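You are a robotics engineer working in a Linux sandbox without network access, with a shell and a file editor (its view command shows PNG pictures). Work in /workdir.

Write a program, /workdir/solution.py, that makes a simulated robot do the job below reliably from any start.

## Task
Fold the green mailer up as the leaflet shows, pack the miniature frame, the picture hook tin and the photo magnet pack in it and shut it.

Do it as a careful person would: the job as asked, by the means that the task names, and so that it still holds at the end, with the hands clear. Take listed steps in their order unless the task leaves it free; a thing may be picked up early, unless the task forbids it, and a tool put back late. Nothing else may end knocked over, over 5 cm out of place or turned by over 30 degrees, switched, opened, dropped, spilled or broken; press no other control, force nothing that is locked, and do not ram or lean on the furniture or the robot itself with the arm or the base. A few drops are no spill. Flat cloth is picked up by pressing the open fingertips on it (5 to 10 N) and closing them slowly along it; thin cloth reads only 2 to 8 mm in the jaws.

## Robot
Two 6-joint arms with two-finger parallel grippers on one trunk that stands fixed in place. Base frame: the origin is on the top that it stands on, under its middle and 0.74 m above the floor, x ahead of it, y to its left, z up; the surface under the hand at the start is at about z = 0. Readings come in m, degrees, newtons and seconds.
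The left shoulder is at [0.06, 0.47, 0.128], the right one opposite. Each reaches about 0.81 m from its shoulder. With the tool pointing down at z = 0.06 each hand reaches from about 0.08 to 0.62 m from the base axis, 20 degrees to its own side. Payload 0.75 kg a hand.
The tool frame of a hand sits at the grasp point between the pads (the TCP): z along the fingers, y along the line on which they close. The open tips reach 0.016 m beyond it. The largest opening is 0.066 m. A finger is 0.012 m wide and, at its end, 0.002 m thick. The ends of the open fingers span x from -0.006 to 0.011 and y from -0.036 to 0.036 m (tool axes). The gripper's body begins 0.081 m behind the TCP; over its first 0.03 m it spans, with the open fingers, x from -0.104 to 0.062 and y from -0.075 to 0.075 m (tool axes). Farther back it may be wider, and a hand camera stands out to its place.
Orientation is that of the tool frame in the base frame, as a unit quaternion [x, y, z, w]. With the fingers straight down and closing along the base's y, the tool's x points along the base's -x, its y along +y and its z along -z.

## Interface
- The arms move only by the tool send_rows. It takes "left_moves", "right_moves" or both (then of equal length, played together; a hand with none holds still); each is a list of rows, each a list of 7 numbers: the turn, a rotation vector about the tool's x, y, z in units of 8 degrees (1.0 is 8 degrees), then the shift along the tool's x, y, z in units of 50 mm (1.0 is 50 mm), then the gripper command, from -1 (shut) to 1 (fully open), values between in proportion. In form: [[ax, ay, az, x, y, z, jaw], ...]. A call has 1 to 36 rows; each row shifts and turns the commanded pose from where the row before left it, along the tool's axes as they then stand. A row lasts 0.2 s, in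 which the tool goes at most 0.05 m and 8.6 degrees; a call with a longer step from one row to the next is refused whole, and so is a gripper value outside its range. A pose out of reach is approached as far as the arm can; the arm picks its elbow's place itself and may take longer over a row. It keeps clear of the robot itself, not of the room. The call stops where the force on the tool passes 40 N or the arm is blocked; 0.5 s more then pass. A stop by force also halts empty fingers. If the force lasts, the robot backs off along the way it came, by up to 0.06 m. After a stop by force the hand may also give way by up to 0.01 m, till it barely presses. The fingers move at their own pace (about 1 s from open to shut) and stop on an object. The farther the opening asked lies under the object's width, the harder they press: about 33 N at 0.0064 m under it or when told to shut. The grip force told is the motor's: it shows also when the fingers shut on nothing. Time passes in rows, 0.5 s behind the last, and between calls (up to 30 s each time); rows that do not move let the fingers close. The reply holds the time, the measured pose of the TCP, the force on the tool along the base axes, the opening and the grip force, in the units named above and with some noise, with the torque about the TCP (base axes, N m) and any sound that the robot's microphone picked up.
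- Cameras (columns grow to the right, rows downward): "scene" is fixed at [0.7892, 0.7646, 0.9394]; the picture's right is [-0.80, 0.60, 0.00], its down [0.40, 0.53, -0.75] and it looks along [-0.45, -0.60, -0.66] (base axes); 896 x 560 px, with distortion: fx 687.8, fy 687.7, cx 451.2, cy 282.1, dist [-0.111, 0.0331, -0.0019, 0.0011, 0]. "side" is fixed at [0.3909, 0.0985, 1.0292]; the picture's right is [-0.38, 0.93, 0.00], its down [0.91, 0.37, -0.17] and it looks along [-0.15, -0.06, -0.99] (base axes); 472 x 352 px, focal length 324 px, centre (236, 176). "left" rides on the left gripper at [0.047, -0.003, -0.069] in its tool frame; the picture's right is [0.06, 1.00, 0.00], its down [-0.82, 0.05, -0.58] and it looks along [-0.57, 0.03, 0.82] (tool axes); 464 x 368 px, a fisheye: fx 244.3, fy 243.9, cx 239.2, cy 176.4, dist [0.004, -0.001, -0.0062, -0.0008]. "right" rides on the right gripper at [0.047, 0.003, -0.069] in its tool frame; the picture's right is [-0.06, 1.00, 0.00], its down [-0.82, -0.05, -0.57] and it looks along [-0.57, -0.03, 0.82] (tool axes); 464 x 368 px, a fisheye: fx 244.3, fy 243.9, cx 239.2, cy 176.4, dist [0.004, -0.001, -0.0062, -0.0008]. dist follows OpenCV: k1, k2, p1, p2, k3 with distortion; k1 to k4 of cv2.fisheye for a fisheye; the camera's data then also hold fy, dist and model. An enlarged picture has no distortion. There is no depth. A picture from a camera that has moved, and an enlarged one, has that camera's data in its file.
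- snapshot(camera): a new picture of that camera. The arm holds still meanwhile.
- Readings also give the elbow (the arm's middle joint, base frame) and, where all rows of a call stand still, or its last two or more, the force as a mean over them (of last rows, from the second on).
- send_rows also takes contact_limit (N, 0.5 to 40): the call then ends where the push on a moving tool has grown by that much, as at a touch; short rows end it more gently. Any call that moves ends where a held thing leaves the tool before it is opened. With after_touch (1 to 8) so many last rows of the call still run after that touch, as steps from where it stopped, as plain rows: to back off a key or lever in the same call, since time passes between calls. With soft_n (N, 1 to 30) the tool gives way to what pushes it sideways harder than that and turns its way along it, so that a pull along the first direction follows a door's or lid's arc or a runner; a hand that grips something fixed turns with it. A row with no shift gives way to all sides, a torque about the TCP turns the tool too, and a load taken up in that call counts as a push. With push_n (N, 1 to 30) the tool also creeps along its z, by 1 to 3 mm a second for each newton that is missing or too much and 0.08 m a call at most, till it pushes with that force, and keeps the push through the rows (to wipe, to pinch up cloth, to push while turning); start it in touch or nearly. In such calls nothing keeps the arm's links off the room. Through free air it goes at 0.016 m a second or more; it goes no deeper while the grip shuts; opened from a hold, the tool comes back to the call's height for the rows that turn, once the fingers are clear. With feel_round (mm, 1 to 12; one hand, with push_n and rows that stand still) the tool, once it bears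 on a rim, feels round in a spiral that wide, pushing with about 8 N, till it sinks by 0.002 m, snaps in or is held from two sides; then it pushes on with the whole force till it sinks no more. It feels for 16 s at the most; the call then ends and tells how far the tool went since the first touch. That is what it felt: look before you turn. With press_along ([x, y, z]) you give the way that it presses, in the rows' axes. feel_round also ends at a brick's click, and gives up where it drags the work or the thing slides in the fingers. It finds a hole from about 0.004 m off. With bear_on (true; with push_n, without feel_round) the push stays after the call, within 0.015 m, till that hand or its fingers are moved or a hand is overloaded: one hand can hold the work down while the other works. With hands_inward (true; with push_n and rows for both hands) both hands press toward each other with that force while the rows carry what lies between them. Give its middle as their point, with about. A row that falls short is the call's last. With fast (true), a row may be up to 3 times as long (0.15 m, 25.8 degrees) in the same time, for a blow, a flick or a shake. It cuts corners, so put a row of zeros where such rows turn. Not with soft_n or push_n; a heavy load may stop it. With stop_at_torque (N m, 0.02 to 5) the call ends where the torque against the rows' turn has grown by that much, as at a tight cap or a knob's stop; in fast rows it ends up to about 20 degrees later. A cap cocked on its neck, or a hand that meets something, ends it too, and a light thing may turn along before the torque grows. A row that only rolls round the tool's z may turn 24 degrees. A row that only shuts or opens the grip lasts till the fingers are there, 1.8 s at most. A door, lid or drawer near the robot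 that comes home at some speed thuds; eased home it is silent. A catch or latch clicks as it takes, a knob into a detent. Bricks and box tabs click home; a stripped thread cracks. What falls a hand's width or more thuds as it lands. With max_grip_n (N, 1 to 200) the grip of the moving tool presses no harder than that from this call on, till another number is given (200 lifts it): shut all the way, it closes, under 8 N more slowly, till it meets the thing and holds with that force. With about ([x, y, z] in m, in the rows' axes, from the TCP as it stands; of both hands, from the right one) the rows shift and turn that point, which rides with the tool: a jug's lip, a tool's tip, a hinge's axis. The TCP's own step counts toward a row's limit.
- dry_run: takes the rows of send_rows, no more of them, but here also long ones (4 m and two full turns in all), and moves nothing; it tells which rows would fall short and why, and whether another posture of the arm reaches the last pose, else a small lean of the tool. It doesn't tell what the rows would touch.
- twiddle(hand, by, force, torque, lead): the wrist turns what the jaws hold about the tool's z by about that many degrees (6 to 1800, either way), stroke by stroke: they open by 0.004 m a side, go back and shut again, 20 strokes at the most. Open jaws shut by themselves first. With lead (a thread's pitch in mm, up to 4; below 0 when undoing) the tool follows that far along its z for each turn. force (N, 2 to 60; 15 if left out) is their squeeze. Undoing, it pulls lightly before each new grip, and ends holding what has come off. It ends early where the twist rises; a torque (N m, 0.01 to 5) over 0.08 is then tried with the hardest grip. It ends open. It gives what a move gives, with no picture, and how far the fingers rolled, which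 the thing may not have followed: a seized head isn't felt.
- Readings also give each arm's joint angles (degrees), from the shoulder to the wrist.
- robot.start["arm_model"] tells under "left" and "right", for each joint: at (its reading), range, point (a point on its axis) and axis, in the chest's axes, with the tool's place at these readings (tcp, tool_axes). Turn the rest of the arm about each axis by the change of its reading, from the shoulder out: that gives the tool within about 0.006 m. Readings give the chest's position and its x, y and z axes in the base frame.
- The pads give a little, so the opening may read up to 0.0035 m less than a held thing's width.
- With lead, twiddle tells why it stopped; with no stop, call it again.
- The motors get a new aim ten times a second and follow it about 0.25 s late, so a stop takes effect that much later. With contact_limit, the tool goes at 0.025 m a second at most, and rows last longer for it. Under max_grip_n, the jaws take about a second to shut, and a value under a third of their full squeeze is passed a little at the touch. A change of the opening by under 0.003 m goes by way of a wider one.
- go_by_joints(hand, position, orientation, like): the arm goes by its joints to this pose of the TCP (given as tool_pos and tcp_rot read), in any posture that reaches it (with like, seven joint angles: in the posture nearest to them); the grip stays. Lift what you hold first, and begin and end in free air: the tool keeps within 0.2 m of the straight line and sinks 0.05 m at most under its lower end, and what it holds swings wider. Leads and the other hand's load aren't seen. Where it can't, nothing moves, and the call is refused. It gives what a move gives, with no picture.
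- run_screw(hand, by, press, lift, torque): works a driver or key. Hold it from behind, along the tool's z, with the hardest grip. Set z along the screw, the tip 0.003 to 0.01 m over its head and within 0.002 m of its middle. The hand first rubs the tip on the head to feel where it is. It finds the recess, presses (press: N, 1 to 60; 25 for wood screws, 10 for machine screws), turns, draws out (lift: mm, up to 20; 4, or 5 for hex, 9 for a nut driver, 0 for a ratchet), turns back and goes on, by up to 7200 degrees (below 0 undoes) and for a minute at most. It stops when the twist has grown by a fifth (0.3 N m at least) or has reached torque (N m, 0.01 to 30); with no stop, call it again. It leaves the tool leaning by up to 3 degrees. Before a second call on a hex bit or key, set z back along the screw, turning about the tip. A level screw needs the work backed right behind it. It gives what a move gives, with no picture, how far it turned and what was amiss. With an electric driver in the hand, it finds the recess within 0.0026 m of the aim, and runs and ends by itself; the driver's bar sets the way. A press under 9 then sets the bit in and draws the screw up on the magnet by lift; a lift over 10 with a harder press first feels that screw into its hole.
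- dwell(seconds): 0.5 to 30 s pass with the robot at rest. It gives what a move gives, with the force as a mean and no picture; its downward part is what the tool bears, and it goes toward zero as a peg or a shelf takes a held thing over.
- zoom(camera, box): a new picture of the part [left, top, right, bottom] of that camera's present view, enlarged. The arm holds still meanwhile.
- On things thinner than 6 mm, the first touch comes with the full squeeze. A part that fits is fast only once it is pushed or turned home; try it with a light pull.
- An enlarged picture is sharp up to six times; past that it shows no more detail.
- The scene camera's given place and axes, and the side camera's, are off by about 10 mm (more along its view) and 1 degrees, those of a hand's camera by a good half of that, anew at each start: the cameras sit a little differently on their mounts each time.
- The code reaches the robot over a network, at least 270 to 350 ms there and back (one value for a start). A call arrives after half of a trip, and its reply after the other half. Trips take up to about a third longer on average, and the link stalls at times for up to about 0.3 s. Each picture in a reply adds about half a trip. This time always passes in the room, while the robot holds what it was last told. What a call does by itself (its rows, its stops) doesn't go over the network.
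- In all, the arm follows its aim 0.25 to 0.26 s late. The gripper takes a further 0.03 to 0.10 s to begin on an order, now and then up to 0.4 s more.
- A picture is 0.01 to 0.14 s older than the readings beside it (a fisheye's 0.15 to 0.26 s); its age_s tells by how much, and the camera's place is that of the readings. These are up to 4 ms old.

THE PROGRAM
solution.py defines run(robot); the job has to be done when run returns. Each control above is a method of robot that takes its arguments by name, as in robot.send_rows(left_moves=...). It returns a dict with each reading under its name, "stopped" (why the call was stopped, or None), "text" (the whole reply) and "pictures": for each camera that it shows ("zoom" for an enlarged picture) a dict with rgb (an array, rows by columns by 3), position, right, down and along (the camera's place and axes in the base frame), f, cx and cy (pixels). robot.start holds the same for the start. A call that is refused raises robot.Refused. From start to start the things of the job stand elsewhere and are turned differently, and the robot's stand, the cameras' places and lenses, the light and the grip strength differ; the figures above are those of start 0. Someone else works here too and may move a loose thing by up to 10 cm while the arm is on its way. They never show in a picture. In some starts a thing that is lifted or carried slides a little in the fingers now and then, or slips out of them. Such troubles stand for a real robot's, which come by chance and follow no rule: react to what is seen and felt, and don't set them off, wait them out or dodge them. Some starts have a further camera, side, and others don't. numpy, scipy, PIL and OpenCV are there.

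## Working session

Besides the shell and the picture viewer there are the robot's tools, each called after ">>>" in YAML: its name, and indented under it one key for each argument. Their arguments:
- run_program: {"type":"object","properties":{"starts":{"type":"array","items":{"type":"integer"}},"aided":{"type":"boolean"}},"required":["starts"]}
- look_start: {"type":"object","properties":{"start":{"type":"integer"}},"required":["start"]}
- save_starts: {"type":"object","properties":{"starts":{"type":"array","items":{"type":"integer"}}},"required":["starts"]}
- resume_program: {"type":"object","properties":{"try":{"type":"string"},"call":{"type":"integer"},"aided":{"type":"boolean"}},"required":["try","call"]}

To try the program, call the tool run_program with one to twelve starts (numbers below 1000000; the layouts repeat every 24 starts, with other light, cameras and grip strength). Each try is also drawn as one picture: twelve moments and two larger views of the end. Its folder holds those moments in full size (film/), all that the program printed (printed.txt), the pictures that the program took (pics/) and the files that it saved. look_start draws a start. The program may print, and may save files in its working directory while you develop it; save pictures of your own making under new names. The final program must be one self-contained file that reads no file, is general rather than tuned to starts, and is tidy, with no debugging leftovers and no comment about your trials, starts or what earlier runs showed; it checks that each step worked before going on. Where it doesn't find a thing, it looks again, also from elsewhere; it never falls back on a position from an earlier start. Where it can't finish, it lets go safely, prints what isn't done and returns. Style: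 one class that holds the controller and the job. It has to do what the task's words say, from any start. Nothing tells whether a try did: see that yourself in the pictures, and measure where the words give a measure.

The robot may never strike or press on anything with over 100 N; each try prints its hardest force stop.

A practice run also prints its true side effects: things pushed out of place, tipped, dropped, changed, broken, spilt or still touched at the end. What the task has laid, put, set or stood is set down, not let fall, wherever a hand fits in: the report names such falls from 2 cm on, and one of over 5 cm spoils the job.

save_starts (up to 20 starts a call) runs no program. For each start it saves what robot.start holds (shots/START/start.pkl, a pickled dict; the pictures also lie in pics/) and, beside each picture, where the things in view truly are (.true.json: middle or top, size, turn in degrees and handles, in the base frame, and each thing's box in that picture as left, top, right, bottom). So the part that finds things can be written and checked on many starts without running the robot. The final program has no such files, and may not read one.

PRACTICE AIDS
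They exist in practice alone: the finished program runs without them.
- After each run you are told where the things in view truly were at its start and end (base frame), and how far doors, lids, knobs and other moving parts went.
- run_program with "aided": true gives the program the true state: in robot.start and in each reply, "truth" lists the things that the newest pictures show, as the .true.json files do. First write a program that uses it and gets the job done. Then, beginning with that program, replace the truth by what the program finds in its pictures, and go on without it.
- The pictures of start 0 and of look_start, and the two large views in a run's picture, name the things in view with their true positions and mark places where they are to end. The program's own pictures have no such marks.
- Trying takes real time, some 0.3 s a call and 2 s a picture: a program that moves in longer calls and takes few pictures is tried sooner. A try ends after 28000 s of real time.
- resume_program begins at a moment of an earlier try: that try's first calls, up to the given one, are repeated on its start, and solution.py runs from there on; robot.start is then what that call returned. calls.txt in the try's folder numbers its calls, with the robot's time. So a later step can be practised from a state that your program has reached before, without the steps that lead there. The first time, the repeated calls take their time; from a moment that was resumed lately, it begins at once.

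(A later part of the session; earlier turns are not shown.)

View /tmp/m0.png

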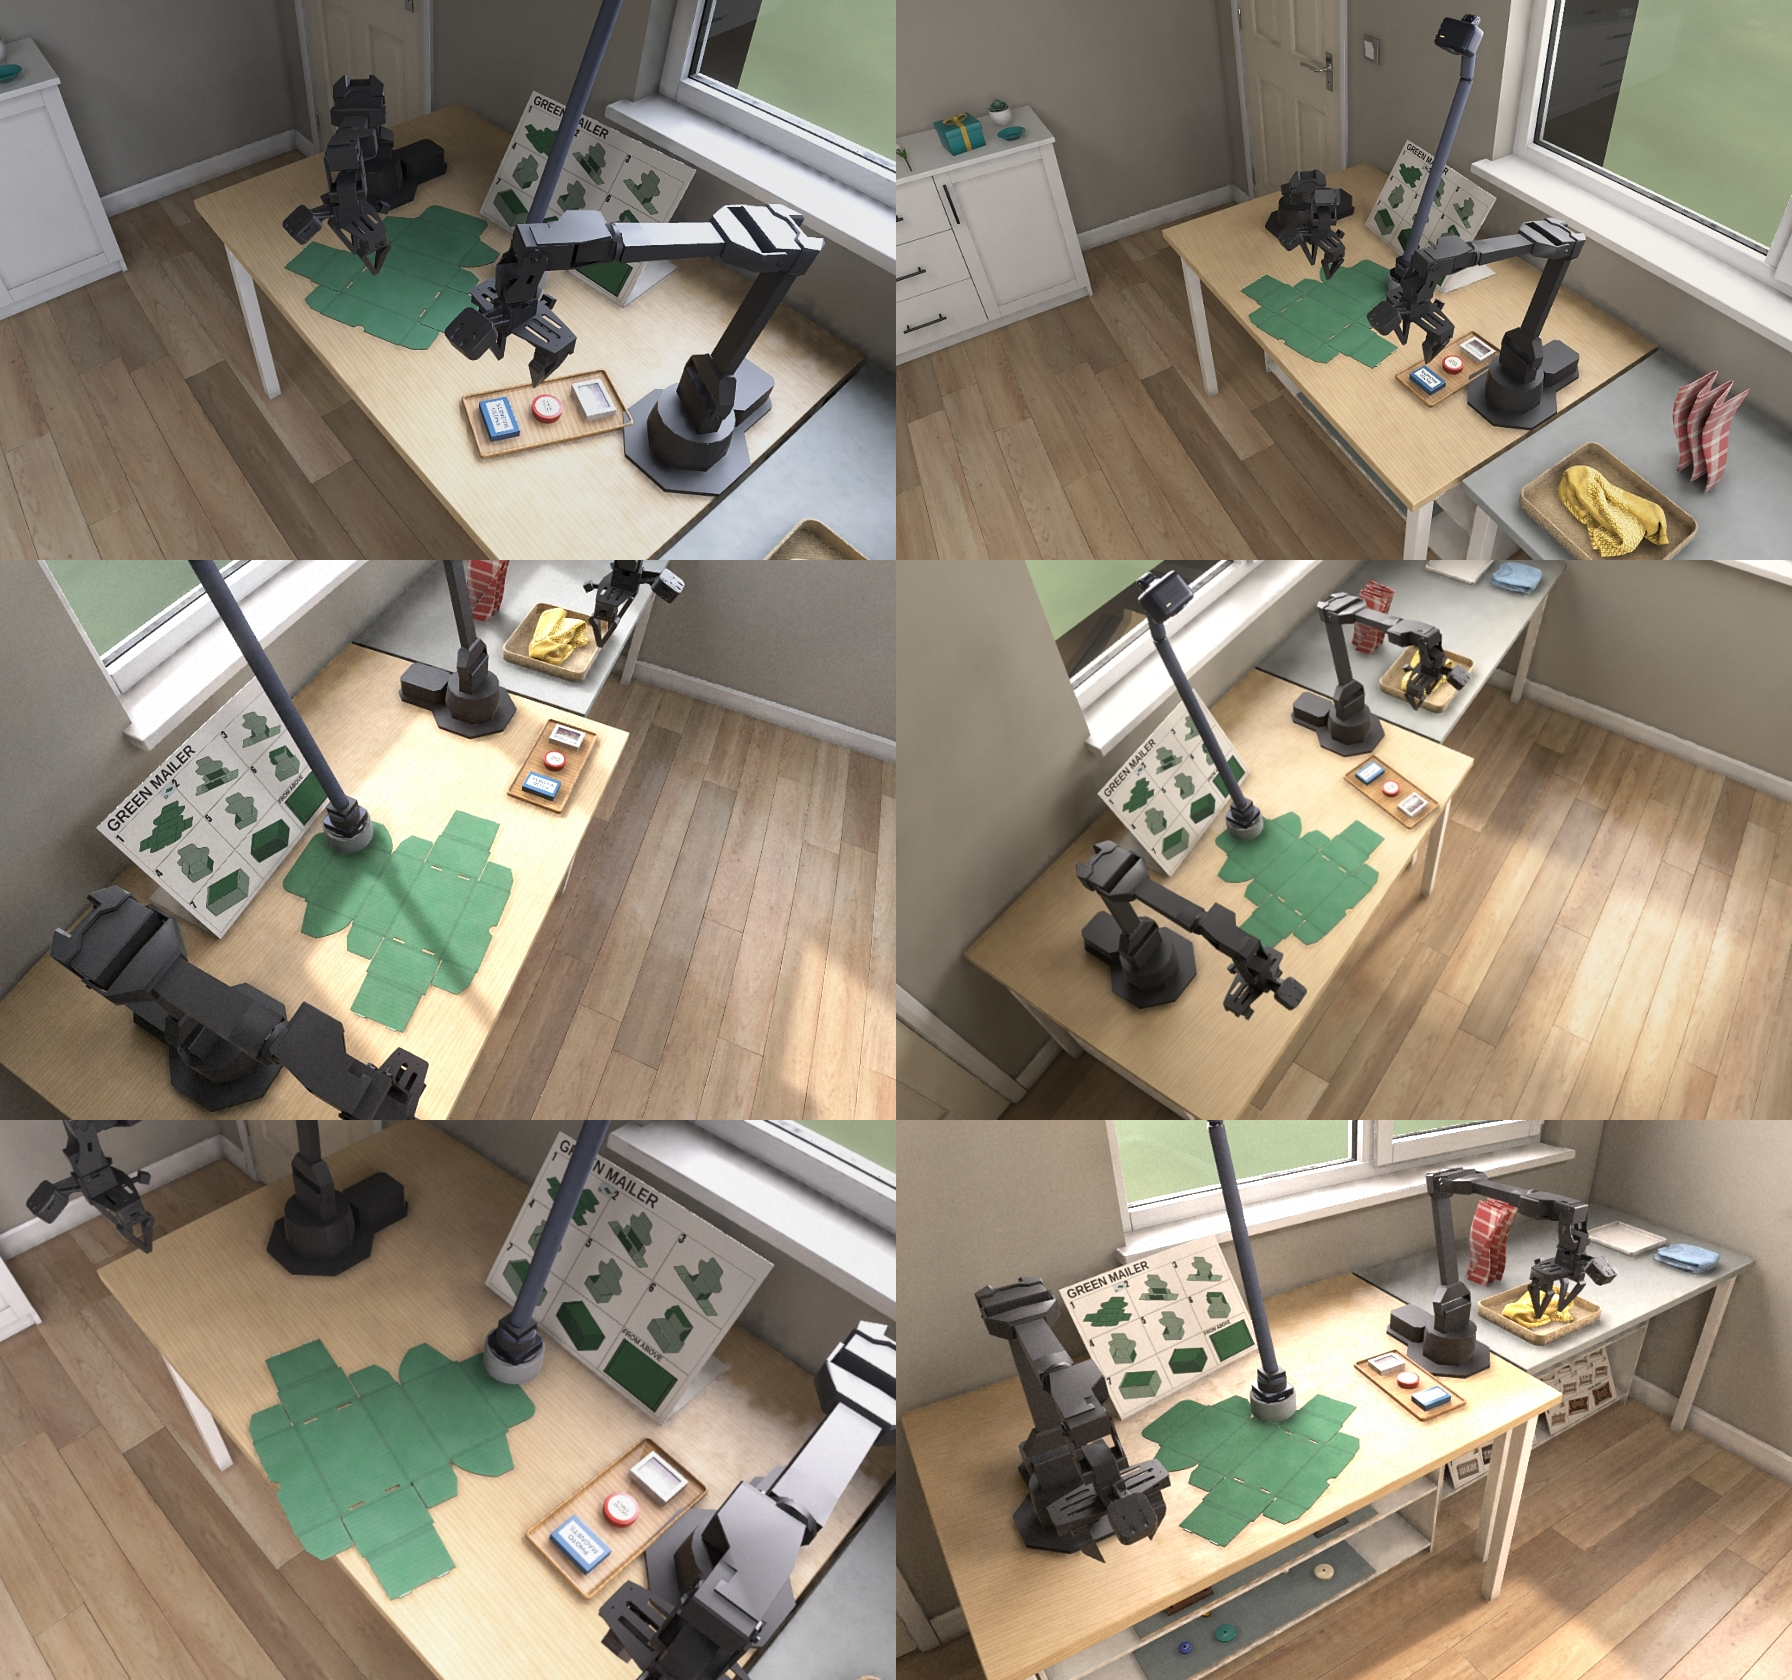

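View /tmp/m3.png

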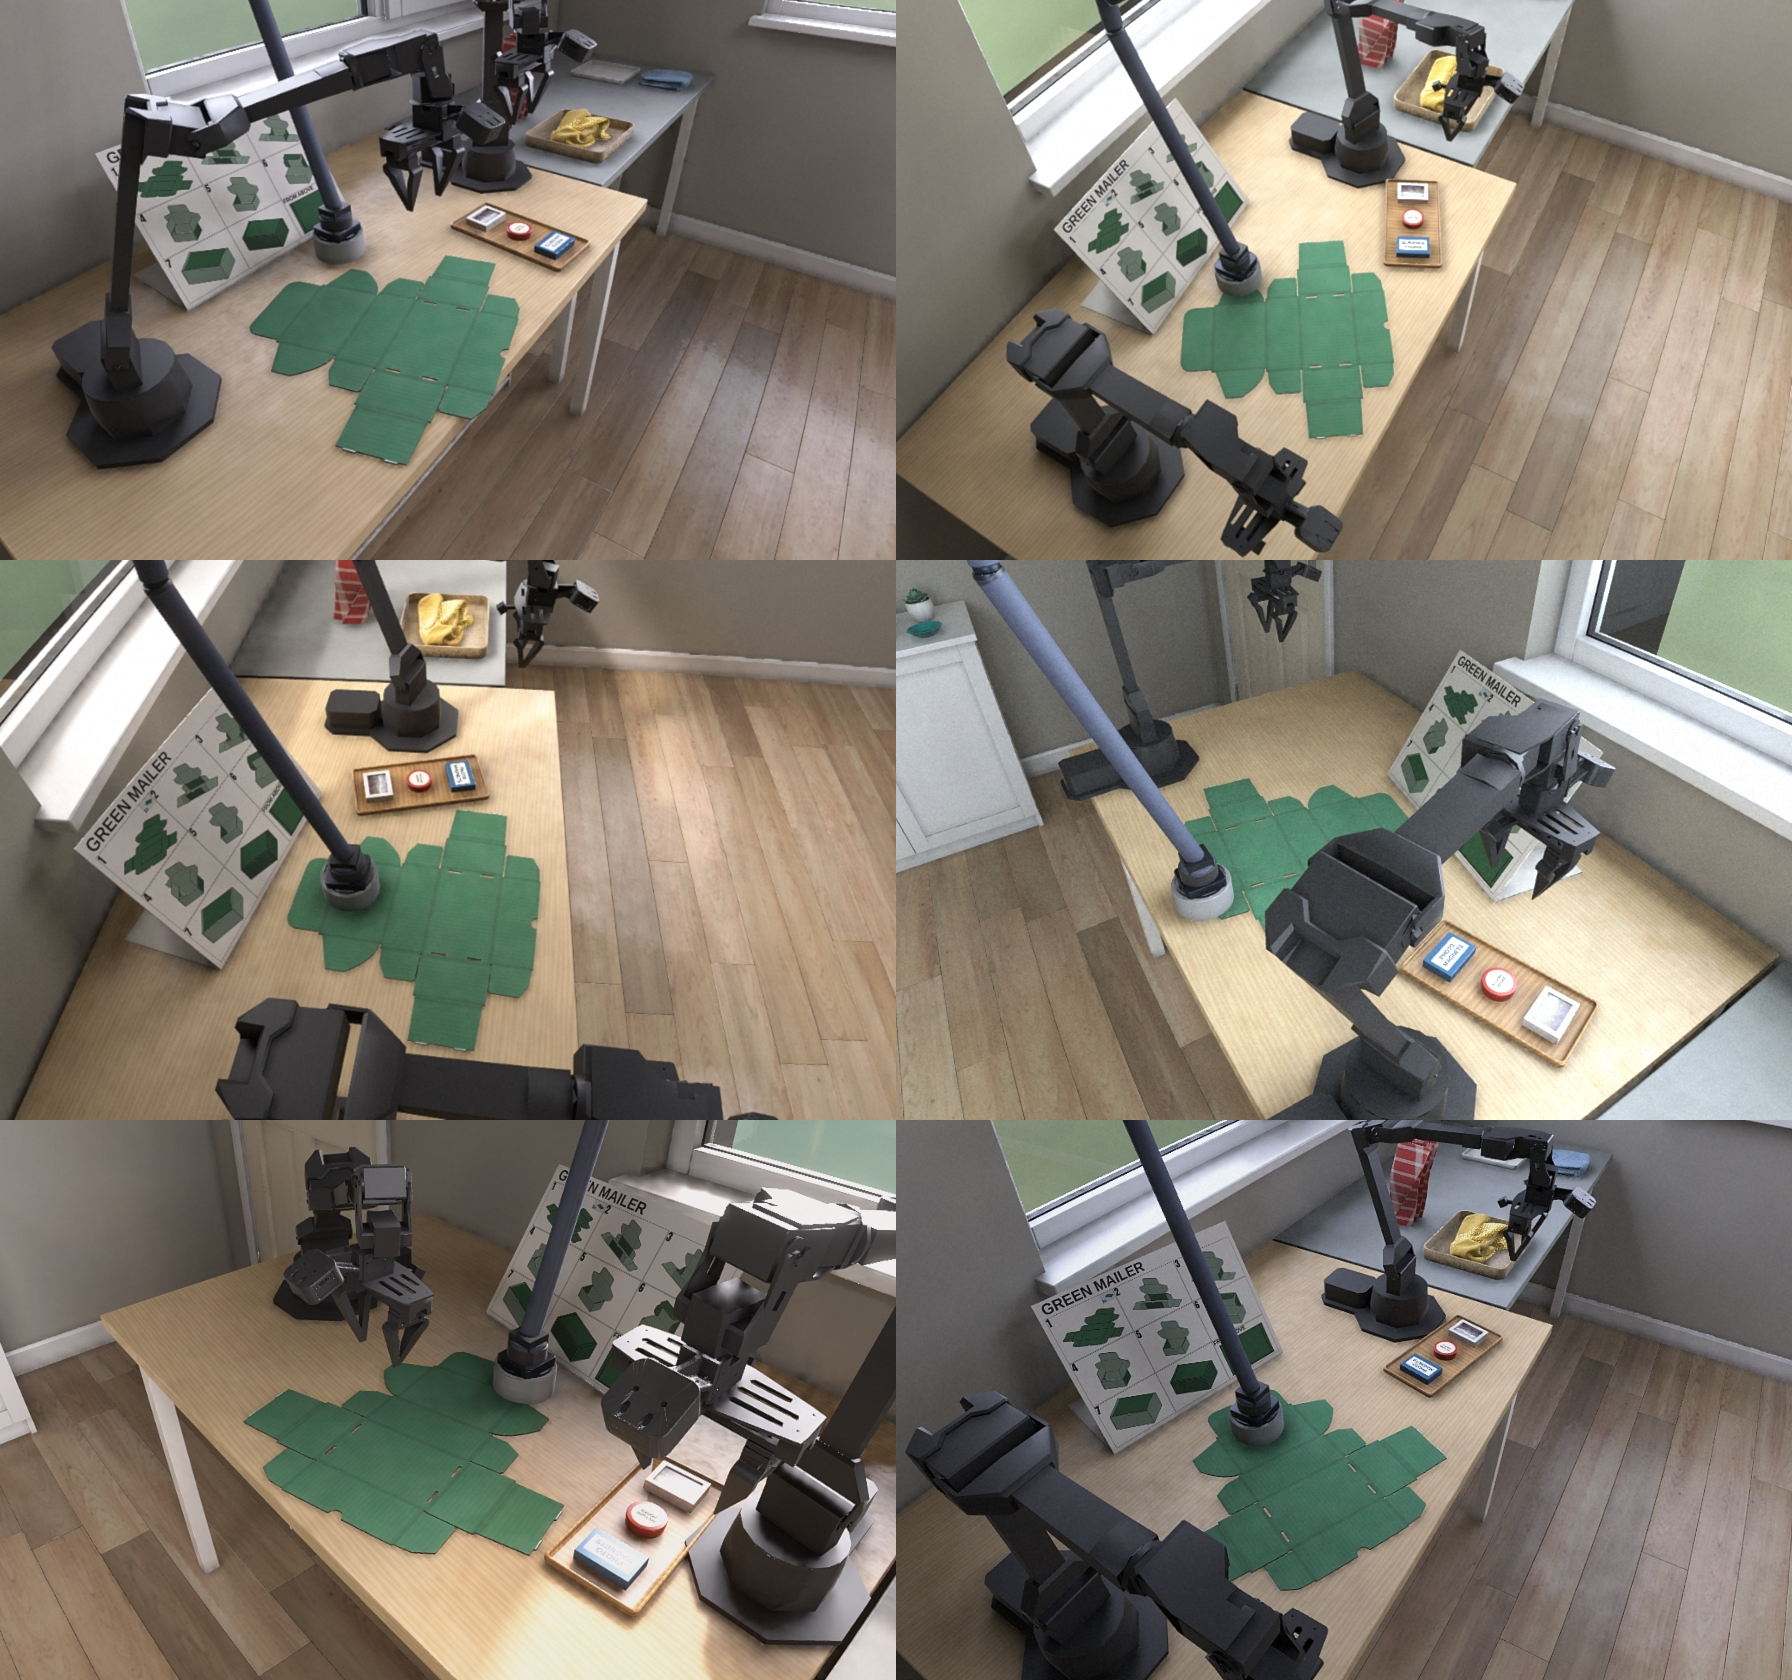

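```bash
cd /workdir; cat > solution.py <<'E'
import numpy as np
def run(robot):
    print([m for m in dir(robot) if not m.startswith('_')])
    for box in ([90,90,340,380],[95,200,220,330],[150,190,260,300],[200,110,320,230],[220,170,335,300],[150,270,260,380],[265,240,530,480],[340,330,470,440],[300,240,400,340]):
        r=robot.zoom(camera='scene',box=box)
        p=r['pictures']['zoom']; print(p['rgb'].shape,{k:v for k,v in p.items() if k!='rgb'})
    for box in ([100,60,300,260],[150,0,300,100]):
        r=robot.zoom(camera='side',box=box)
        p=r['pictures']['zoom']; print(p['rgb'].shape,{k:v for k,v in p.items() if k!='rgb'})
    print(r['text'])
    print(r.get('truth'))
E
```

```text
(no output)
```

>>> run_program:
  starts: [2]
  aided: true

```text
start 2: the program ran to its end; ended at 6 s after 11 calls; force stops 0; side effects: none; picture: runs/003_start2/film.png
truly, at the start (base frame, m): green mailer middle [0.241, -0.077, 0.002], turned 94.0 degrees; miniature frame middle [0.311, 0.467, 0.013], turned -179.0 degrees; green mailer inside top [0.237, -0.077, 0.003], turned 94.0 degrees; picture hook tin middle [0.312, 0.382, 0.013], turned -179.0 degrees; photo magnet pack middle [0.313, 0.297, 0.013], turned -179.0 degrees; green mailer left inner wall middle [0.257, -0.282, 0.002], turned to 0.0 degrees (shut 90.0, open 0.0); gift tray middle [0.312, 0.382, 0.006], turned -179.0 degrees; green mailer left wall top middle [0.254, -0.244, 0.002], turned to 0.0 degrees (shut 90.0, open 0.0); green mailer left front ear middle [0.34, -0.185, 0.002], turned to -0.0 degrees (shut 90.0, open 0.0); green mailer left outer wall middle [0.251, -0.206, 0.002], turned to -0.0 degrees (shut 90.0, open 0.0); green mailer left back ear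 middle [0.159, -0.199, 0.002], turned to 0.0 degrees (shut 90.0, open 0.0)
truly, at the end (base frame, m): green mailer middle [0.241, -0.077, 0.002], turned 94.0 degrees; miniature frame middle [0.311, 0.467, 0.013], turned -179.0 degrees; green mailer inside top [0.237, -0.077, 0.003], turned 94.0 degrees; picture hook tin middle [0.312, 0.382, 0.013], turned -179.0 degrees; photo magnet pack middle [0.313, 0.297, 0.013], turned -179.0 degrees; green mailer left inner wall middle [0.257, -0.282, 0.002], turned to 0.0 degrees (shut 90.0, open 0.0); gift tray middle [0.312, 0.382, 0.006], turned -179.0 degrees; green mailer left wall top middle [0.254, -0.244, 0.002], turned to 0.0 degrees (shut 90.0, open 0.0); green mailer left front ear middle [0.34, -0.185, 0.002], turned to -0.0 degrees (shut 90.0, open 0.0); green mailer left outer wall middle [0.251, -0.206, 0.002], turned to -0.0 degrees (shut 90.0, open 0.0); green mailer left back ear middle [0.159, -0.199, 0.002], turned to 0.0 degrees (shut 90.0, open 0.0)
truly, parts that move: green mailer left inner wall turns from 90 (shut) to 0 (open) degrees: 0 at the start, 0 to 0 on the way, 0 at the end; green mailer left wall top turns from 90 (shut) to 0 (open) degrees: 0 at the start, 0 to 0 on the way, 0 at the end; green mailer left front ear turns from 90 (shut) to 0 (open) degrees: -0 at the start, -0 to -0 on the way, -0 at the end; green mailer left outer wall turns from 90 (shut) to 0 (open) degrees: -0 at the start, -0 to -0 on the way, -0 at the end; green mailer left back ear turns from 90 (shut) to 0 (open) degrees: 0 at the start, 0 to 0 on the way, 0 at the end
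8]), 'f': 3141.1, 'cx': 1016.8, 'cy': 236.3, 'age_s': 0.068}
(352, 472, 3) {'position': array([0.5154, 0.0426, 1.1384]), 'right': array([0.3311, 0.9436, 0.    ]), 'down': array([ 0.9105, -0.3195, -0.2625]), 'along': array([-0.2477,  0.0869, -0.9649]), 'f': 701.2, 'cx': 299.4, 'cy': 204.2, 'age_s': 0.088}
(352, 472, 3) {'position': array([0.5154, 0.0426, 1.1384]), 'right': array([0.3311, 0.9436, 0.    ]), 'down': array([ 0.9105, -0.3195, -0.2625]), 'along': array([-0.2477,  0.0869, -0.9649]), 'f': 1253.7, 'cx': 270.6, 'cy': 553.8, 'age_s': 0.078}
3.15 times; it has an f, cx and cy of its own
[{'name': 'green mailer', 'centre': [0.241, -0.077, 0.002], 'size': [0.186, 0.113, 0.003], 'yaw': 94.0, 'tilt': 0, 'foot_top_z': [0.0, 0.003]}, {'name': 'miniature frame', 'centre': [0.311, 0.467, 0.013], 'size': [0.072, 0.054, 0.016], 'yaw': -179.0, 'tilt': 0, 'foot_top_z': [0.005, 0.021]}, {'name': 'green mailer inside', 'top': [0.237, -0.077, 0.003], 'size': [0.142, 0.086], 'yaw': 94.0}, {'name': 'picture hook tin', 'centre': [0.312, 0.382, 0.013], 'size': [0.052, 0.052, 0.016], 'yaw': -179.0, 'tilt': 0, 'foot_top_z': [0.005, 0.021]}, {'name': 'photo magnet pack', 'centre': [0.313, 0.297, 0.013], 'size': [0.074, 0.05, 0.016], 'yaw': -179.0, 'tilt': 0, 'foot_top_z': [0.005, 0.021]}, {'name': 'green mailer left inner wall', 'centre': [0.257, -0.282, 0.002], 'handles': [[0.259, -0.31, 0.002]], 'moves': 'turns', 'axis': [-1.0, -0.08, 0.0], 'pivot': [0.254, -0.248, 0.002], 'now': 0.0, 'shut_open': [90.0, 0.0]}, {'name': 'gift tray', 'centre': [0.312, 0.382, 0.006], 'size': [0.13, 0.27, 0.012], 'yaw': -179.0, 'tilt': 0, 'foot_top_z': [0.0, 0.012]}, {'name': 'green mailer left wall top', 'centre': [0.254, -0.244, 0.002], 'moves': 'turns', 'axis': [-1.0, -0.08, 0.0], 'pivot': [0.253, -0.241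, 0.002], 'now': 0.0, 'shut_open': [90.0, 0.0]}, {'name': 'green mailer left front ear', 'centre': [0.34, -0.185, 0.002], 'handles': [[0.337, -0.204, 0.002]], 'moves': 'turns', 'axis': [-1.0, -0.08, 0.0], 'pivot': [0.34, -0.159, 0.002], 'now': -0.0, 'shut_open': [90.0, 0.0]}, {'name': 'green mailer left outer wall', 'centre': [0.251, -0.206, 0.002], 'moves': 'turns', 'axis': [-1.0, -0.08, 0.0], 'pivot': [0.248, -0.17, 0.002], 'now': -0.0, 'shut_open': [90.0, 0.0]}, {'name': 'green mailer left back ear', 'centre': [0.159, -0.199, 0.002], 'handles': [[0.165, -0.218, 0.002]], 'moves': 'turns', 'axis': [-1.0, -0.08, 0.0], 'pivot': [0.155, -0.174, 0.002], 'now': 0.0, 'shut_open': [90.0, 0.0]}]
```

```bash
cd /workdir; ls -R runs/003_start2; cat runs/003_start2/printed.txt | head -30; cat runs/003_start2/calls.txt
python3 - <<'E'
from PIL import Image
import glob
fs=sorted(glob.glob('/workdir/runs/003_start2/pics/*zoom*.png'))
print([(f,Image.open(f).size) for f in fs])
E
```

```text
runs/003_start2:
calls.txt
film
film.png
pics
printed.txt
solution.py

runs/003_start2/film:
00_0s.png
01_0s.png
02_0s.png
03_5s.png
04_5s.png
05_5s.png
06_5s.png
07_5s.png
08_5s.png
09_6s.png
10_6s.png
11_6s.png

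runs/003_start2/pics:
000_left.json
000_left.png
000_right.json
000_right.png
000_scene.json
000_scene.png
000_side.json
000_side.png
001_zoom.json
001_zoom.png
002_zoom.json
002_zoom.png
003_zoom.json
003_zoom.png
004_zoom.json
004_zoom.png
005_zoom.json
005_zoom.png
006_zoom.json
006_zoom.png
007_zoom.json
007_zoom.png
008_zoom.json
008_zoom.png
009_zoom.json
009_zoom.png
010_zoom.json
010_zoom.png
011_zoom.json
011_zoom.png
['Refused', 'start']
(563, 896, 3) {'position': array([ 0.5194, -0.5293,  0.9706]), 'right': array([0.8909, 0.4543, 0.    ]), 'down': array([ 0.3665, -0.7188, -0.5908]), 'along': array([-0.2684,  0.5263, -0.8068]), 'f': 1037.0, 'cx': 902.6, 'cy': 372.6, 'age_s': 0.09}
(563, 896, 3) {'position': array([ 0.5194, -0.5293,  0.9706]), 'right': array([0.8909, 0.4543, 0.    ]), 'down': array([ 0.3665, -0.7188, -0.5908]), 'along': array([-0.2684,  0.5263, -0.8068]), 'f': 2330.3, 'cx': 1708.1, 'cy': 353.7, 'age_s': 0.1}
(563, 896, 3) {'position': array([ 0.5194, -0.5293,  0.9706]), 'right': array([0.8909, 0.4543, 0.    ]), 'down': array([ 0.3665, -0.7188, -0.5908]), 'along': array([-0.2684,  0.5263, -0.8068]), 'f': 2787.0, 'cx': 1699.6, 'cy': 469.8, 'age_s': 0.076}
(563, 896, 3) {'position': array([ 0.5194, -0.5293,  0.9706]), 'right': array([0.8909, 0.4543, 0.    ]), 'down': array([ 0.3665, -0.7188, -0.5908]), 'along': array([-0.2684,  0.5263, -0.8068]), 'f': 2540.0, 'cx': 1331.0, 'cy': 799.4, 'age_s': 0.076}
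(563, 896, 3) {'position': array([ 0.5194, -0.5293,  0.9706]), 'right': array([0.8909, 0.4543, 0.    ]), 'down': array([ 0.3665, -0.7188, -0.5908]), 'along': array([-0.2684,  0.5263, -0.8068]), 'f': 2386.2, 'cx': 1196.7, 'cy': 485.1, 'age_s': 0.086}
(563, 896, 3) {'position': array([ 0.5194, -0.5293,  0.9706]), 'right': array([0.8909, 0.4543, 0.    ]), 'down': array([ 0.3665, -0.7188, -0.5908]), 'along': array([-0.2684,  0.5263, -0.8068]), 'f': 2780.5, 'cx': 1698.0, 'cy': 59.7, 'age_s': 0.096}
(563, 896, 3) {'position': array([ 0.5194, -0.5293,  0.9706]), 'right': array([0.8909, 0.4543, 0.    ]), 'down': array([ 0.3665, -0.7188, -0.5908]), 'along': array([-0.2684,  0.5263, -0.8068]), 'f': 1287.8, 'cx': 575.5, 'cy': 97.3, 'age_s': 0.095}
(563, 896, 3) {'position': array([ 0.5194, -0.5293,  0.9706]), 'right': array([0.8909, 0.4543, 0.    ]), 'down': array([ 0.3665, -0.7188, -0.5908]), 'along': array([-0.2684,  0.5263, -0.8068]), 'f': 2822.1, 'cx': 683.3, 'cy': -240.4, 'age_s': 0.082}
(563, 896, 3) {'position': array([ 0.5194, -0.5293,  0.9706]), 'right': array([0.8909, 0.4543, 0.    ]), 'down': array([ 0.3665, -0.7188, -0.5908]), 'along': array([-0.2684,  0.5263, -0.8068]), 'f': 3141.1, 'cx': 1016.8, 'cy': 236.3, 'age_s': 0.068}
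(352, 472, 3) {'position': array([0.5154, 0.0426, 1.1384]), 'right': array([0.3311, 0.9436, 0.    ]), 'down': array([ 0.9105, -0.3195, -0.2625]), 'along': array([-0.2477,  0.0869, -0.9649]), 'f': 701.2, 'cx': 299.4, 'cy': 204.2, 'age_s': 0.088}
(352, 472, 3) {'position': array([0.5154, 0.0426, 1.1384]), 'right': array([0.3311, 0.9436, 0.    ]), 'down': array([ 0.9105, -0.3195, -0.2625]), 'along': array([-0.2477,  0.0869, -0.9649]), 'f': 1253.7, 'cx': 270.6, 'cy': 553.8, 'age_s': 0.078}
3.15 times; it has an f, cx and cy of its own
[{'name': 'green mailer', 'centre': [0.241, -0.077, 0.002], 'size': [0.186, 0.113, 0.003], 'yaw': 94.0, 'tilt': 0, 'foot_top_z': [0.0, 0.003]}, {'name': 'miniature frame', 'centre': [0.311, 0.467, 0.013], 'size': [0.072, 0.054, 0.016], 'yaw': -179.0, 'tilt': 0, 'foot_top_z': [0.005, 0.021]}, {'name': 'green mailer inside', 'top': [0.237, -0.077, 0.003], 'size': [0.142, 0.086], 'yaw': 94.0}, {'name': 'picture hook tin', 'centre': [0.312, 0.382, 0.013], 'size': [0.052, 0.052, 0.016], 'yaw': -179.0, 'tilt': 0, 'foot_top_z': [0.005, 0.021]}, {'name': 'photo magnet pack', 'centre': [0.313, 0.297, 0.013], 'size': [0.074, 0.05, 0.016], 'yaw': -179.0, 'tilt': 0, 'foot_top_z': [0.005, 0.021]}, {'name': 'green mailer left inner wall', 'centre': [0.257, -0.282, 0.002], 'handles': [[0.259, -0.31, 0.002]], 'moves': 'turns', 'axis': [-1.0, -0.08, 0.0], 'pivot': [0.254, -0.248, 0.002], 'now': 0.0, 'shut_open': [90.0, 0.0]}, {'name': 'gift tray', 'centre': [0.312, 0.382, 0.006], 'size': [0.13, 0.27, 0.012], 'yaw': -179.0, 'tilt': 0, 'foot_top_z': [0.0, 0.012]}, {'name': 'green mailer left wall top', 'centre': [0.254, -0.244, 0.002], 'moves': 'turns', 'axis': [-1.0, -0.08, 0.0], 'pivot': [0.253, -0.241, 0.002], 'now': 0.0, 'shut_open': [90.0, 0.0]}, {'name': 'green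 mailer left front ear', 'centre': [0.34, -0.185, 0.002], 'handles': [[0.337, -0.204, 0.002]], 'moves': 'turns', 'axis': [-1.0, -0.08, 0.0], 'pivot': [0.34, -0.159, 0.002], 'now': -0.0, 'shut_open': [90.0, 0.0]}, {'name': 'green mailer left outer wall', 'centre': [0.251, -0.206, 0.002], 'moves': 'turns', 'axis': [-1.0, -0.08, 0.0], 'pivot': [0.248, -0.17, 0.002], 'now': -0.0, 'shut_open': [90.0, 0.0]}, {'name': 'green mailer left back ear', 'centre': [0.159, -0.199, 0.002], 'handles': [[0.165, -0.218, 0.002]], 'moves': 'turns', 'axis': [-1.0, -0.08, 0.0], 'pivot': [0.155, -0.174, 0.002], 'now': 0.0, 'shut_open': [90.0, 0.0]}]
1 0.2 s zoom
2 0.7 s zoom
3 1.2 s zoom
4 1.7 s zoom
5 2.2 s zoom
6 2.8 s zoom
7 3.3 s zoom
8 3.8 s zoom
9 4.3 s zoom
10 4.8 s zoom
11 5.3 s zoom
[('/workdir/runs/003_start2/pics/001_zoom.png', (896, 563)), ('/workdir/runs/003_start2/pics/002_zoom.png', (896, 563)), ('/workdir/runs/003_start2/pics/003_zoom.png', (896, 563)), ('/workdir/runs/003_start2/pics/004_zoom.png', (896, 563)), ('/workdir/runs/003_start2/pics/005_zoom.png', (896, 563)), ('/workdir/runs/003_start2/pics/006_zoom.png', (896, 563)), ('/workdir/runs/003_start2/pics/007_zoom.png', (896, 563)), ('/workdir/runs/003_start2/pics/008_zoom.png', (896, 563)), ('/workdir/runs/003_start2/pics/009_zoom.png', (896, 563)), ('/workdir/runs/003_start2/pics/010_zoom.png', (472, 352)), ('/workdir/runs/003_start2/pics/011_zoom.png', (472, 352))]
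```

```bash
cd /workdir; python3 - <<'E'
from PIL import Image
W=Image.new('RGB',(896*2,563*3))
for i in range(6):
    W.paste(Image.open(f'/workdir/runs/003_start2/pics/00{i+1}_zoom.png'),((i%2)*896,(i//2)*563))
W.save('/tmp/z1.png')
W=Image.new('RGB',(896*2,563*2))
for i,k in enumerate([7,8,9,10]):
    W.paste(Image.open(f'/workdir/runs/003_start2/pics/{k:03d}_zoom.png'),((i%2)*896,(i//2)*563))
W.paste(Image.open(f'/workdir/runs/003_start2/pics/011_zoom.png'),(896+430,563+200))
W.save('/tmp/z2.png')
E
```

```text
(no output)
```

View /tmp/z1.png

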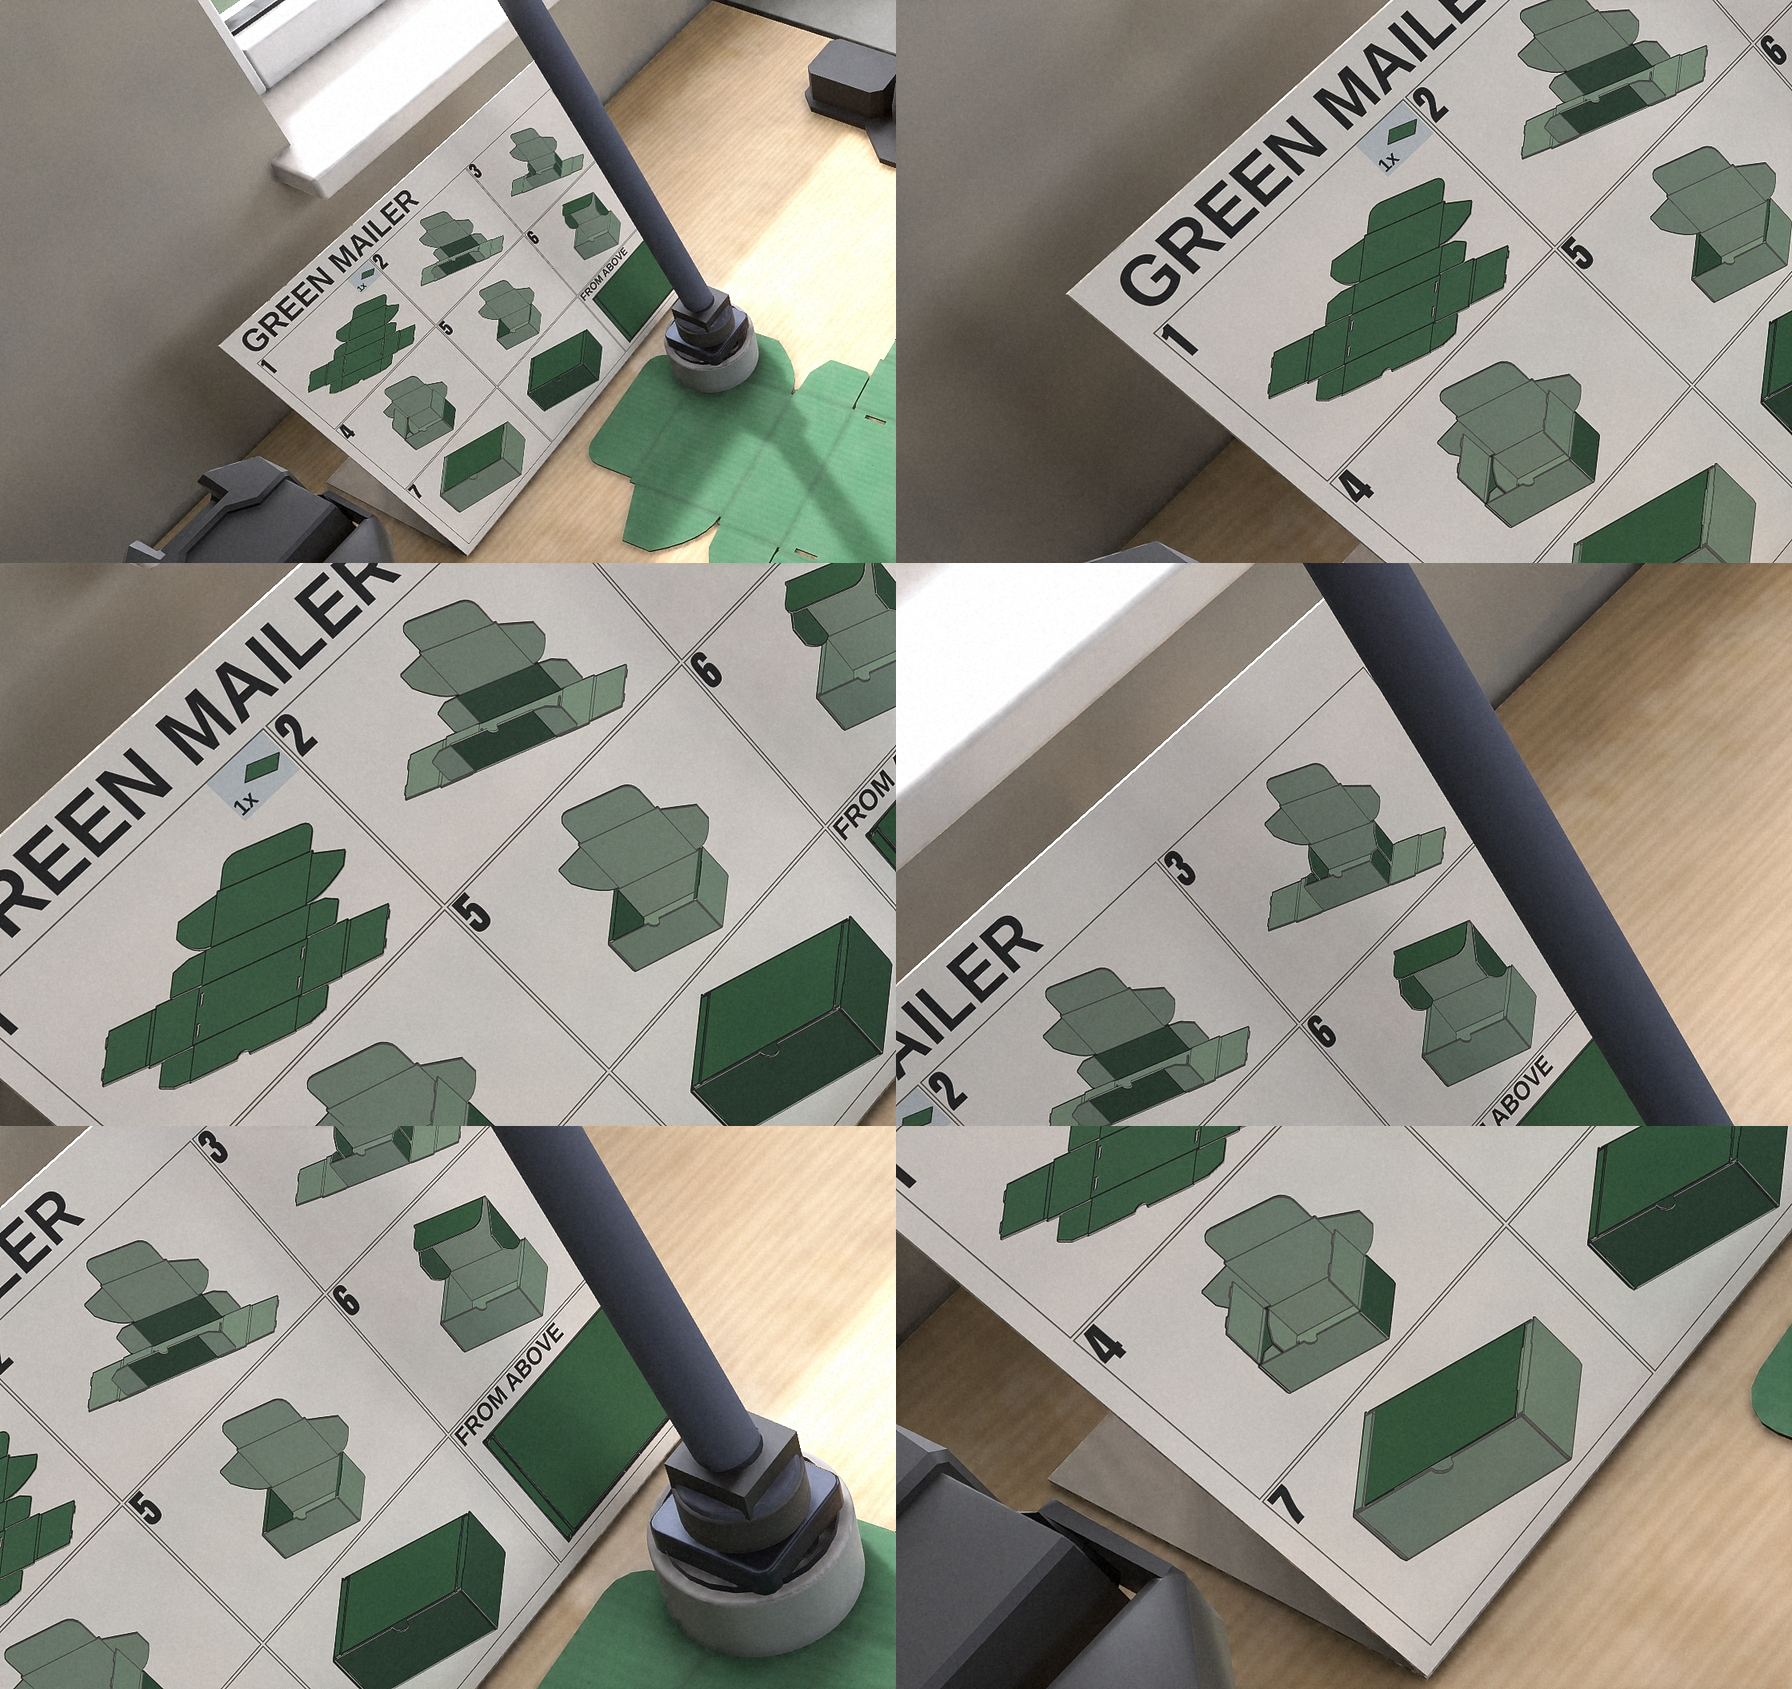

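View /tmp/z2.png

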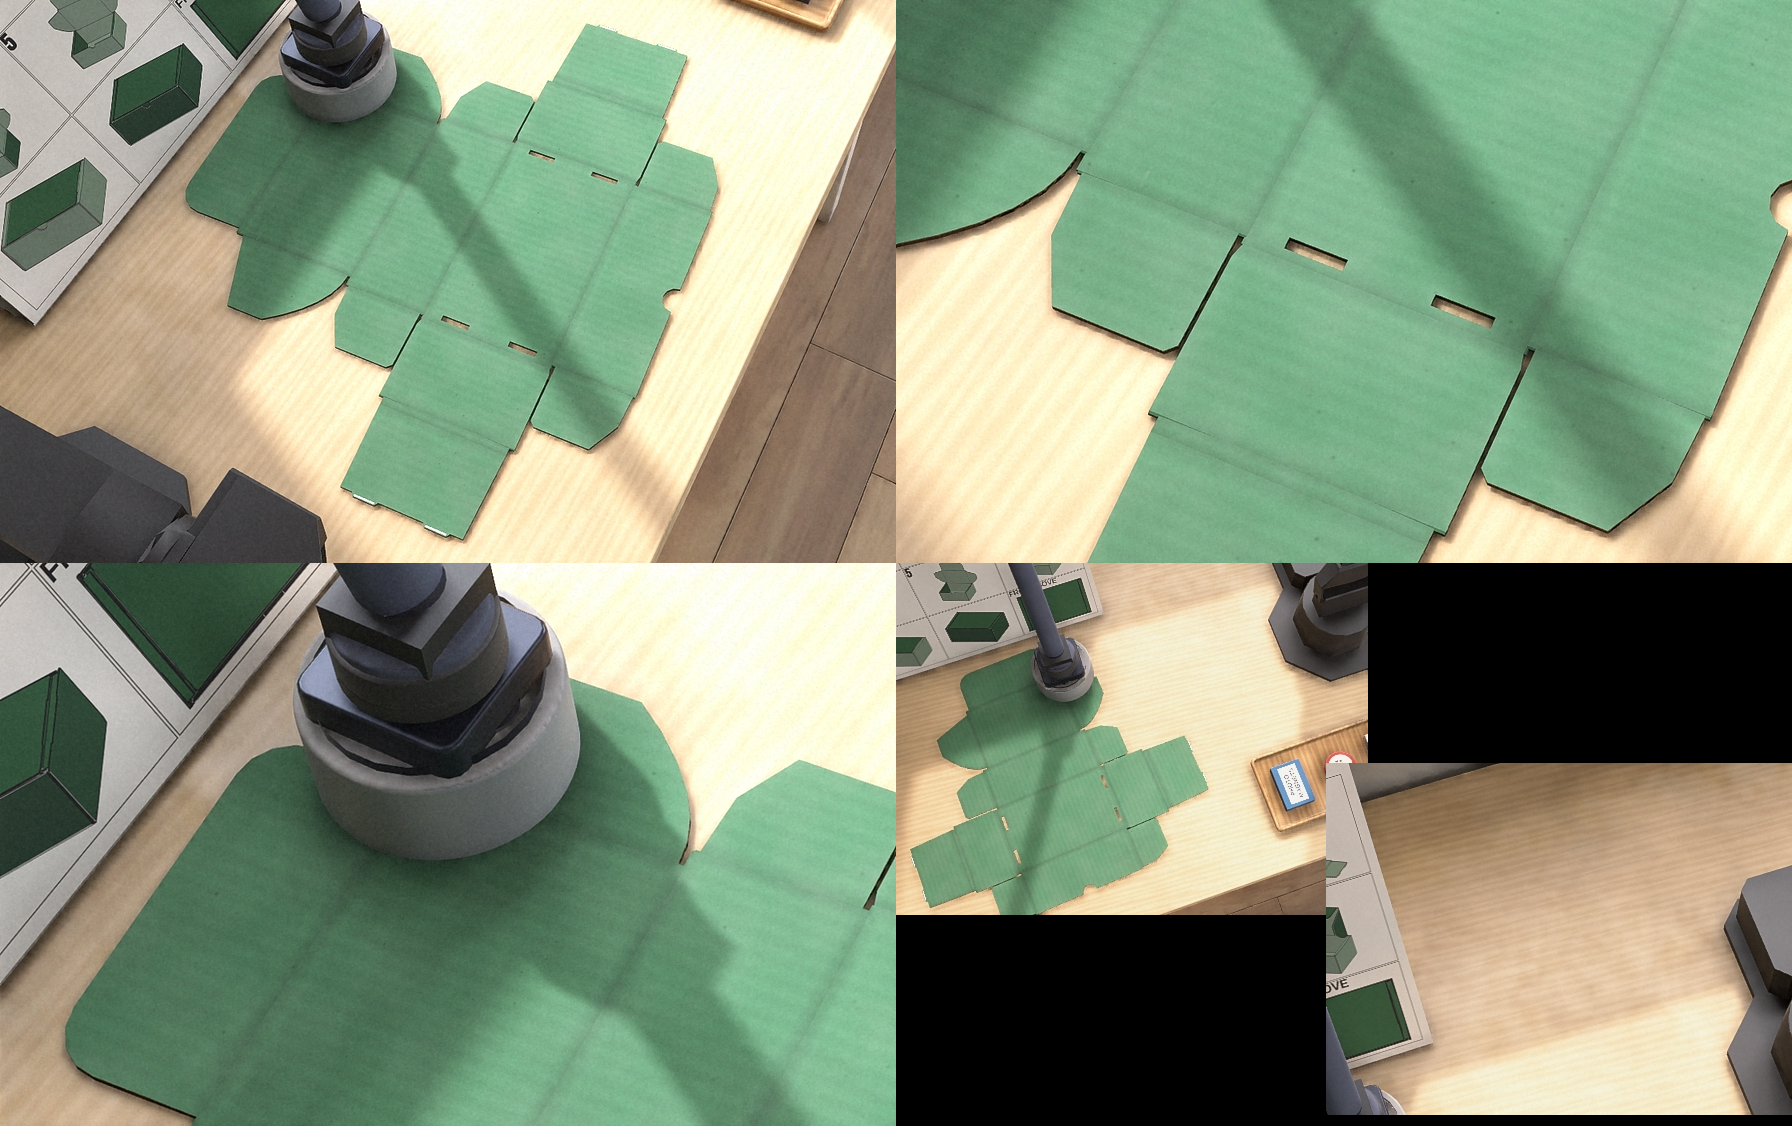

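```bash
cd /workdir; cat > /tmp/geo.py <<'E'
import json,glob,numpy as np,collections
A=collections.defaultdict(lambda:collections.defaultdict(list))
for s in range(24):
    T={}
    for f in glob.glob(f'shots/{s}/pics/*.true.json'):
        for t in json.load(open(f))['things']: T[t['name']]=t
    m=T['green mailer']; a=np.radians(m['yaw']-90); R=np.array([[np.cos(a),-np.sin(a),0],[np.sin(a),np.cos(a),0],[0,0,1]])
    c=np.array(m['centre']); c[2]=0
    for n,t in T.items():
        if n.startswith('green'):
            for k in('centre','pivot','top'):
                if k in t: A[n][k].append(R.T@(np.array(t[k])-c)*1000)
            if 'handles' in t: A[n]['h'].append(R.T@(np.array(t['handles'][0])-c)*1000)
            if 'axis' in t: A[n]['axis'].append(R.T@np.array(t['axis']))
            if 'shut_open' in t: A[n]['so'].append(t['shut_open'])
for n in sorted(A):
    print(n,{k:np.round(np.mean(v,0),1).tolist() for k,v in A[n].items()},len(list(A[n].values())[0]))
E
python3 /tmp/geo.py
python3 - <<'E'
from PIL import Image
W=Image.new('RGB',(472*4,352*6))
for i in range(24):
    W.paste(Image.open(f'/workdir/shots/{i}/pics/000_side.png'),((i%4)*472,(i//4)*352))
W.save('/tmp/sides.png')
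E
```

```text
green mailer {'centre': [0.0, 0.0, 2.0]} 24
green mailer back wall {'centre': [-92.0, 0.1, 2.0], 'pivot': [-56.4, -0.1, 2.0], 'axis': [0.0, 1.0, 0.0], 'so': [90.0, 0.0]} 12
green mailer front wall {'centre': [91.9, -0.0, 2.0], 'pivot': [56.7, -0.0, 2.0], 'axis': [0.0, -1.0, 0.0], 'so': [90.0, 0.0]} 16
green mailer inside {'top': [-3.9, -0.1, 3.0]} 24
green mailer left back ear {'centre': [-90.6, -115.3, 2.0], 'pivot': [-92.7, -90.0, 2.0], 'h': [-86.5, -134.4, 2.0], 'axis': [-1.0, -0.0, 0.0], 'so': [90.0, 0.0]} 15
green mailer left front ear {'centre': [90.9, -115.1, 2.0], 'pivot': [92.9, -89.8, 2.0], 'h': [87.0, -134.4, 2.0], 'axis': [-1.0, -0.0, 0.0], 'so': [90.0, 0.0]} 18
green mailer left inner wall {'centre': [0.3, -206.0, 2.0], 'pivot': [0.4, -171.3, 2.0], 'h': [0.4, -233.4, 2.0], 'axis': [-1.0, -0.0, 0.0], 'so': [90.0, 0.0]} 12
green mailer left lid wing {'centre': [-181.9, -107.7, 2.0], 'pivot': [-180.7, -81.3, 2.0], 'h': [-192.7, -135.5, 2.0], 'axis': [-1.0, 0.0, 0.0], 'so': [90.0, 0.0]} 2
green mailer left outer wall {'centre': [0.2, -129.0, 2.0], 'pivot': [0.2, -93.3, 2.0], 'axis': [-1.0, -0.0, 0.0], 'so': [90.0, 0.0]} 22
green mailer left wall top {'centre': [0.4, -167.9, 2.0], 'pivot': [0.3, -164.3, 2.0], 'axis': [-1.0, -0.0, 0.0], 'so': [90.0, 0.0]} 15
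green mailer lid {'centre': [-182.2, 0.4, 2.0], 'pivot': [-127.3, 0.1, 2.0], 'axis': [0.0, 1.0, 0.0], 'so': [90.0, 0.0]} 8
green mailer right back ear {'centre': [-90.4, 115.3, 2.0], 'pivot': [-92.5, 89.9, 2.0], 'h': [-86.4, 134.5, 2.0], 'axis': [1.0, -0.0, 0.0], 'so': [90.0, 0.0]} 16
green mailer right front ear {'centre': [90.8, 114.8, 2.0], 'pivot': [93.1, 89.6, 2.0], 'h': [87.1, 134.3, 2.0], 'axis': [1.0, -0.0, 0.0], 'so': [90.0, 0.0]} 15
green mailer right inner wall {'centre': [0.4, 206.1, 2.0], 'pivot': [0.3, 171.1, 2.0], 'h': [0.4, 233.5, 2.0], 'axis': [1.0, -0.0, 0.0], 'so': [90.0, 0.0]} 20
green mailer right lid wing {'centre': [-181.8, 108.8, 2.0], 'pivot': [-180.5, 82.4, 2.0], 'h': [-192.2, 136.3, 2.0], 'axis': [1.0, -0.0, 0.0], 'so': [90.0, 0.0]} 9
green mailer right outer wall {'centre': [0.4, 129.0, 2.0], 'pivot': [0.3, 93.2, 2.0], 'axis': [1.0, -0.0, 0.0], 'so': [90.0, 0.0]} 17
green mailer right wall top {'centre': [0.2, 167.8, 2.0], 'pivot': [0.3, 164.3, 2.0], 'axis': [1.0, -0.0, 0.0], 'so': [90.0, 0.0]} 21
```

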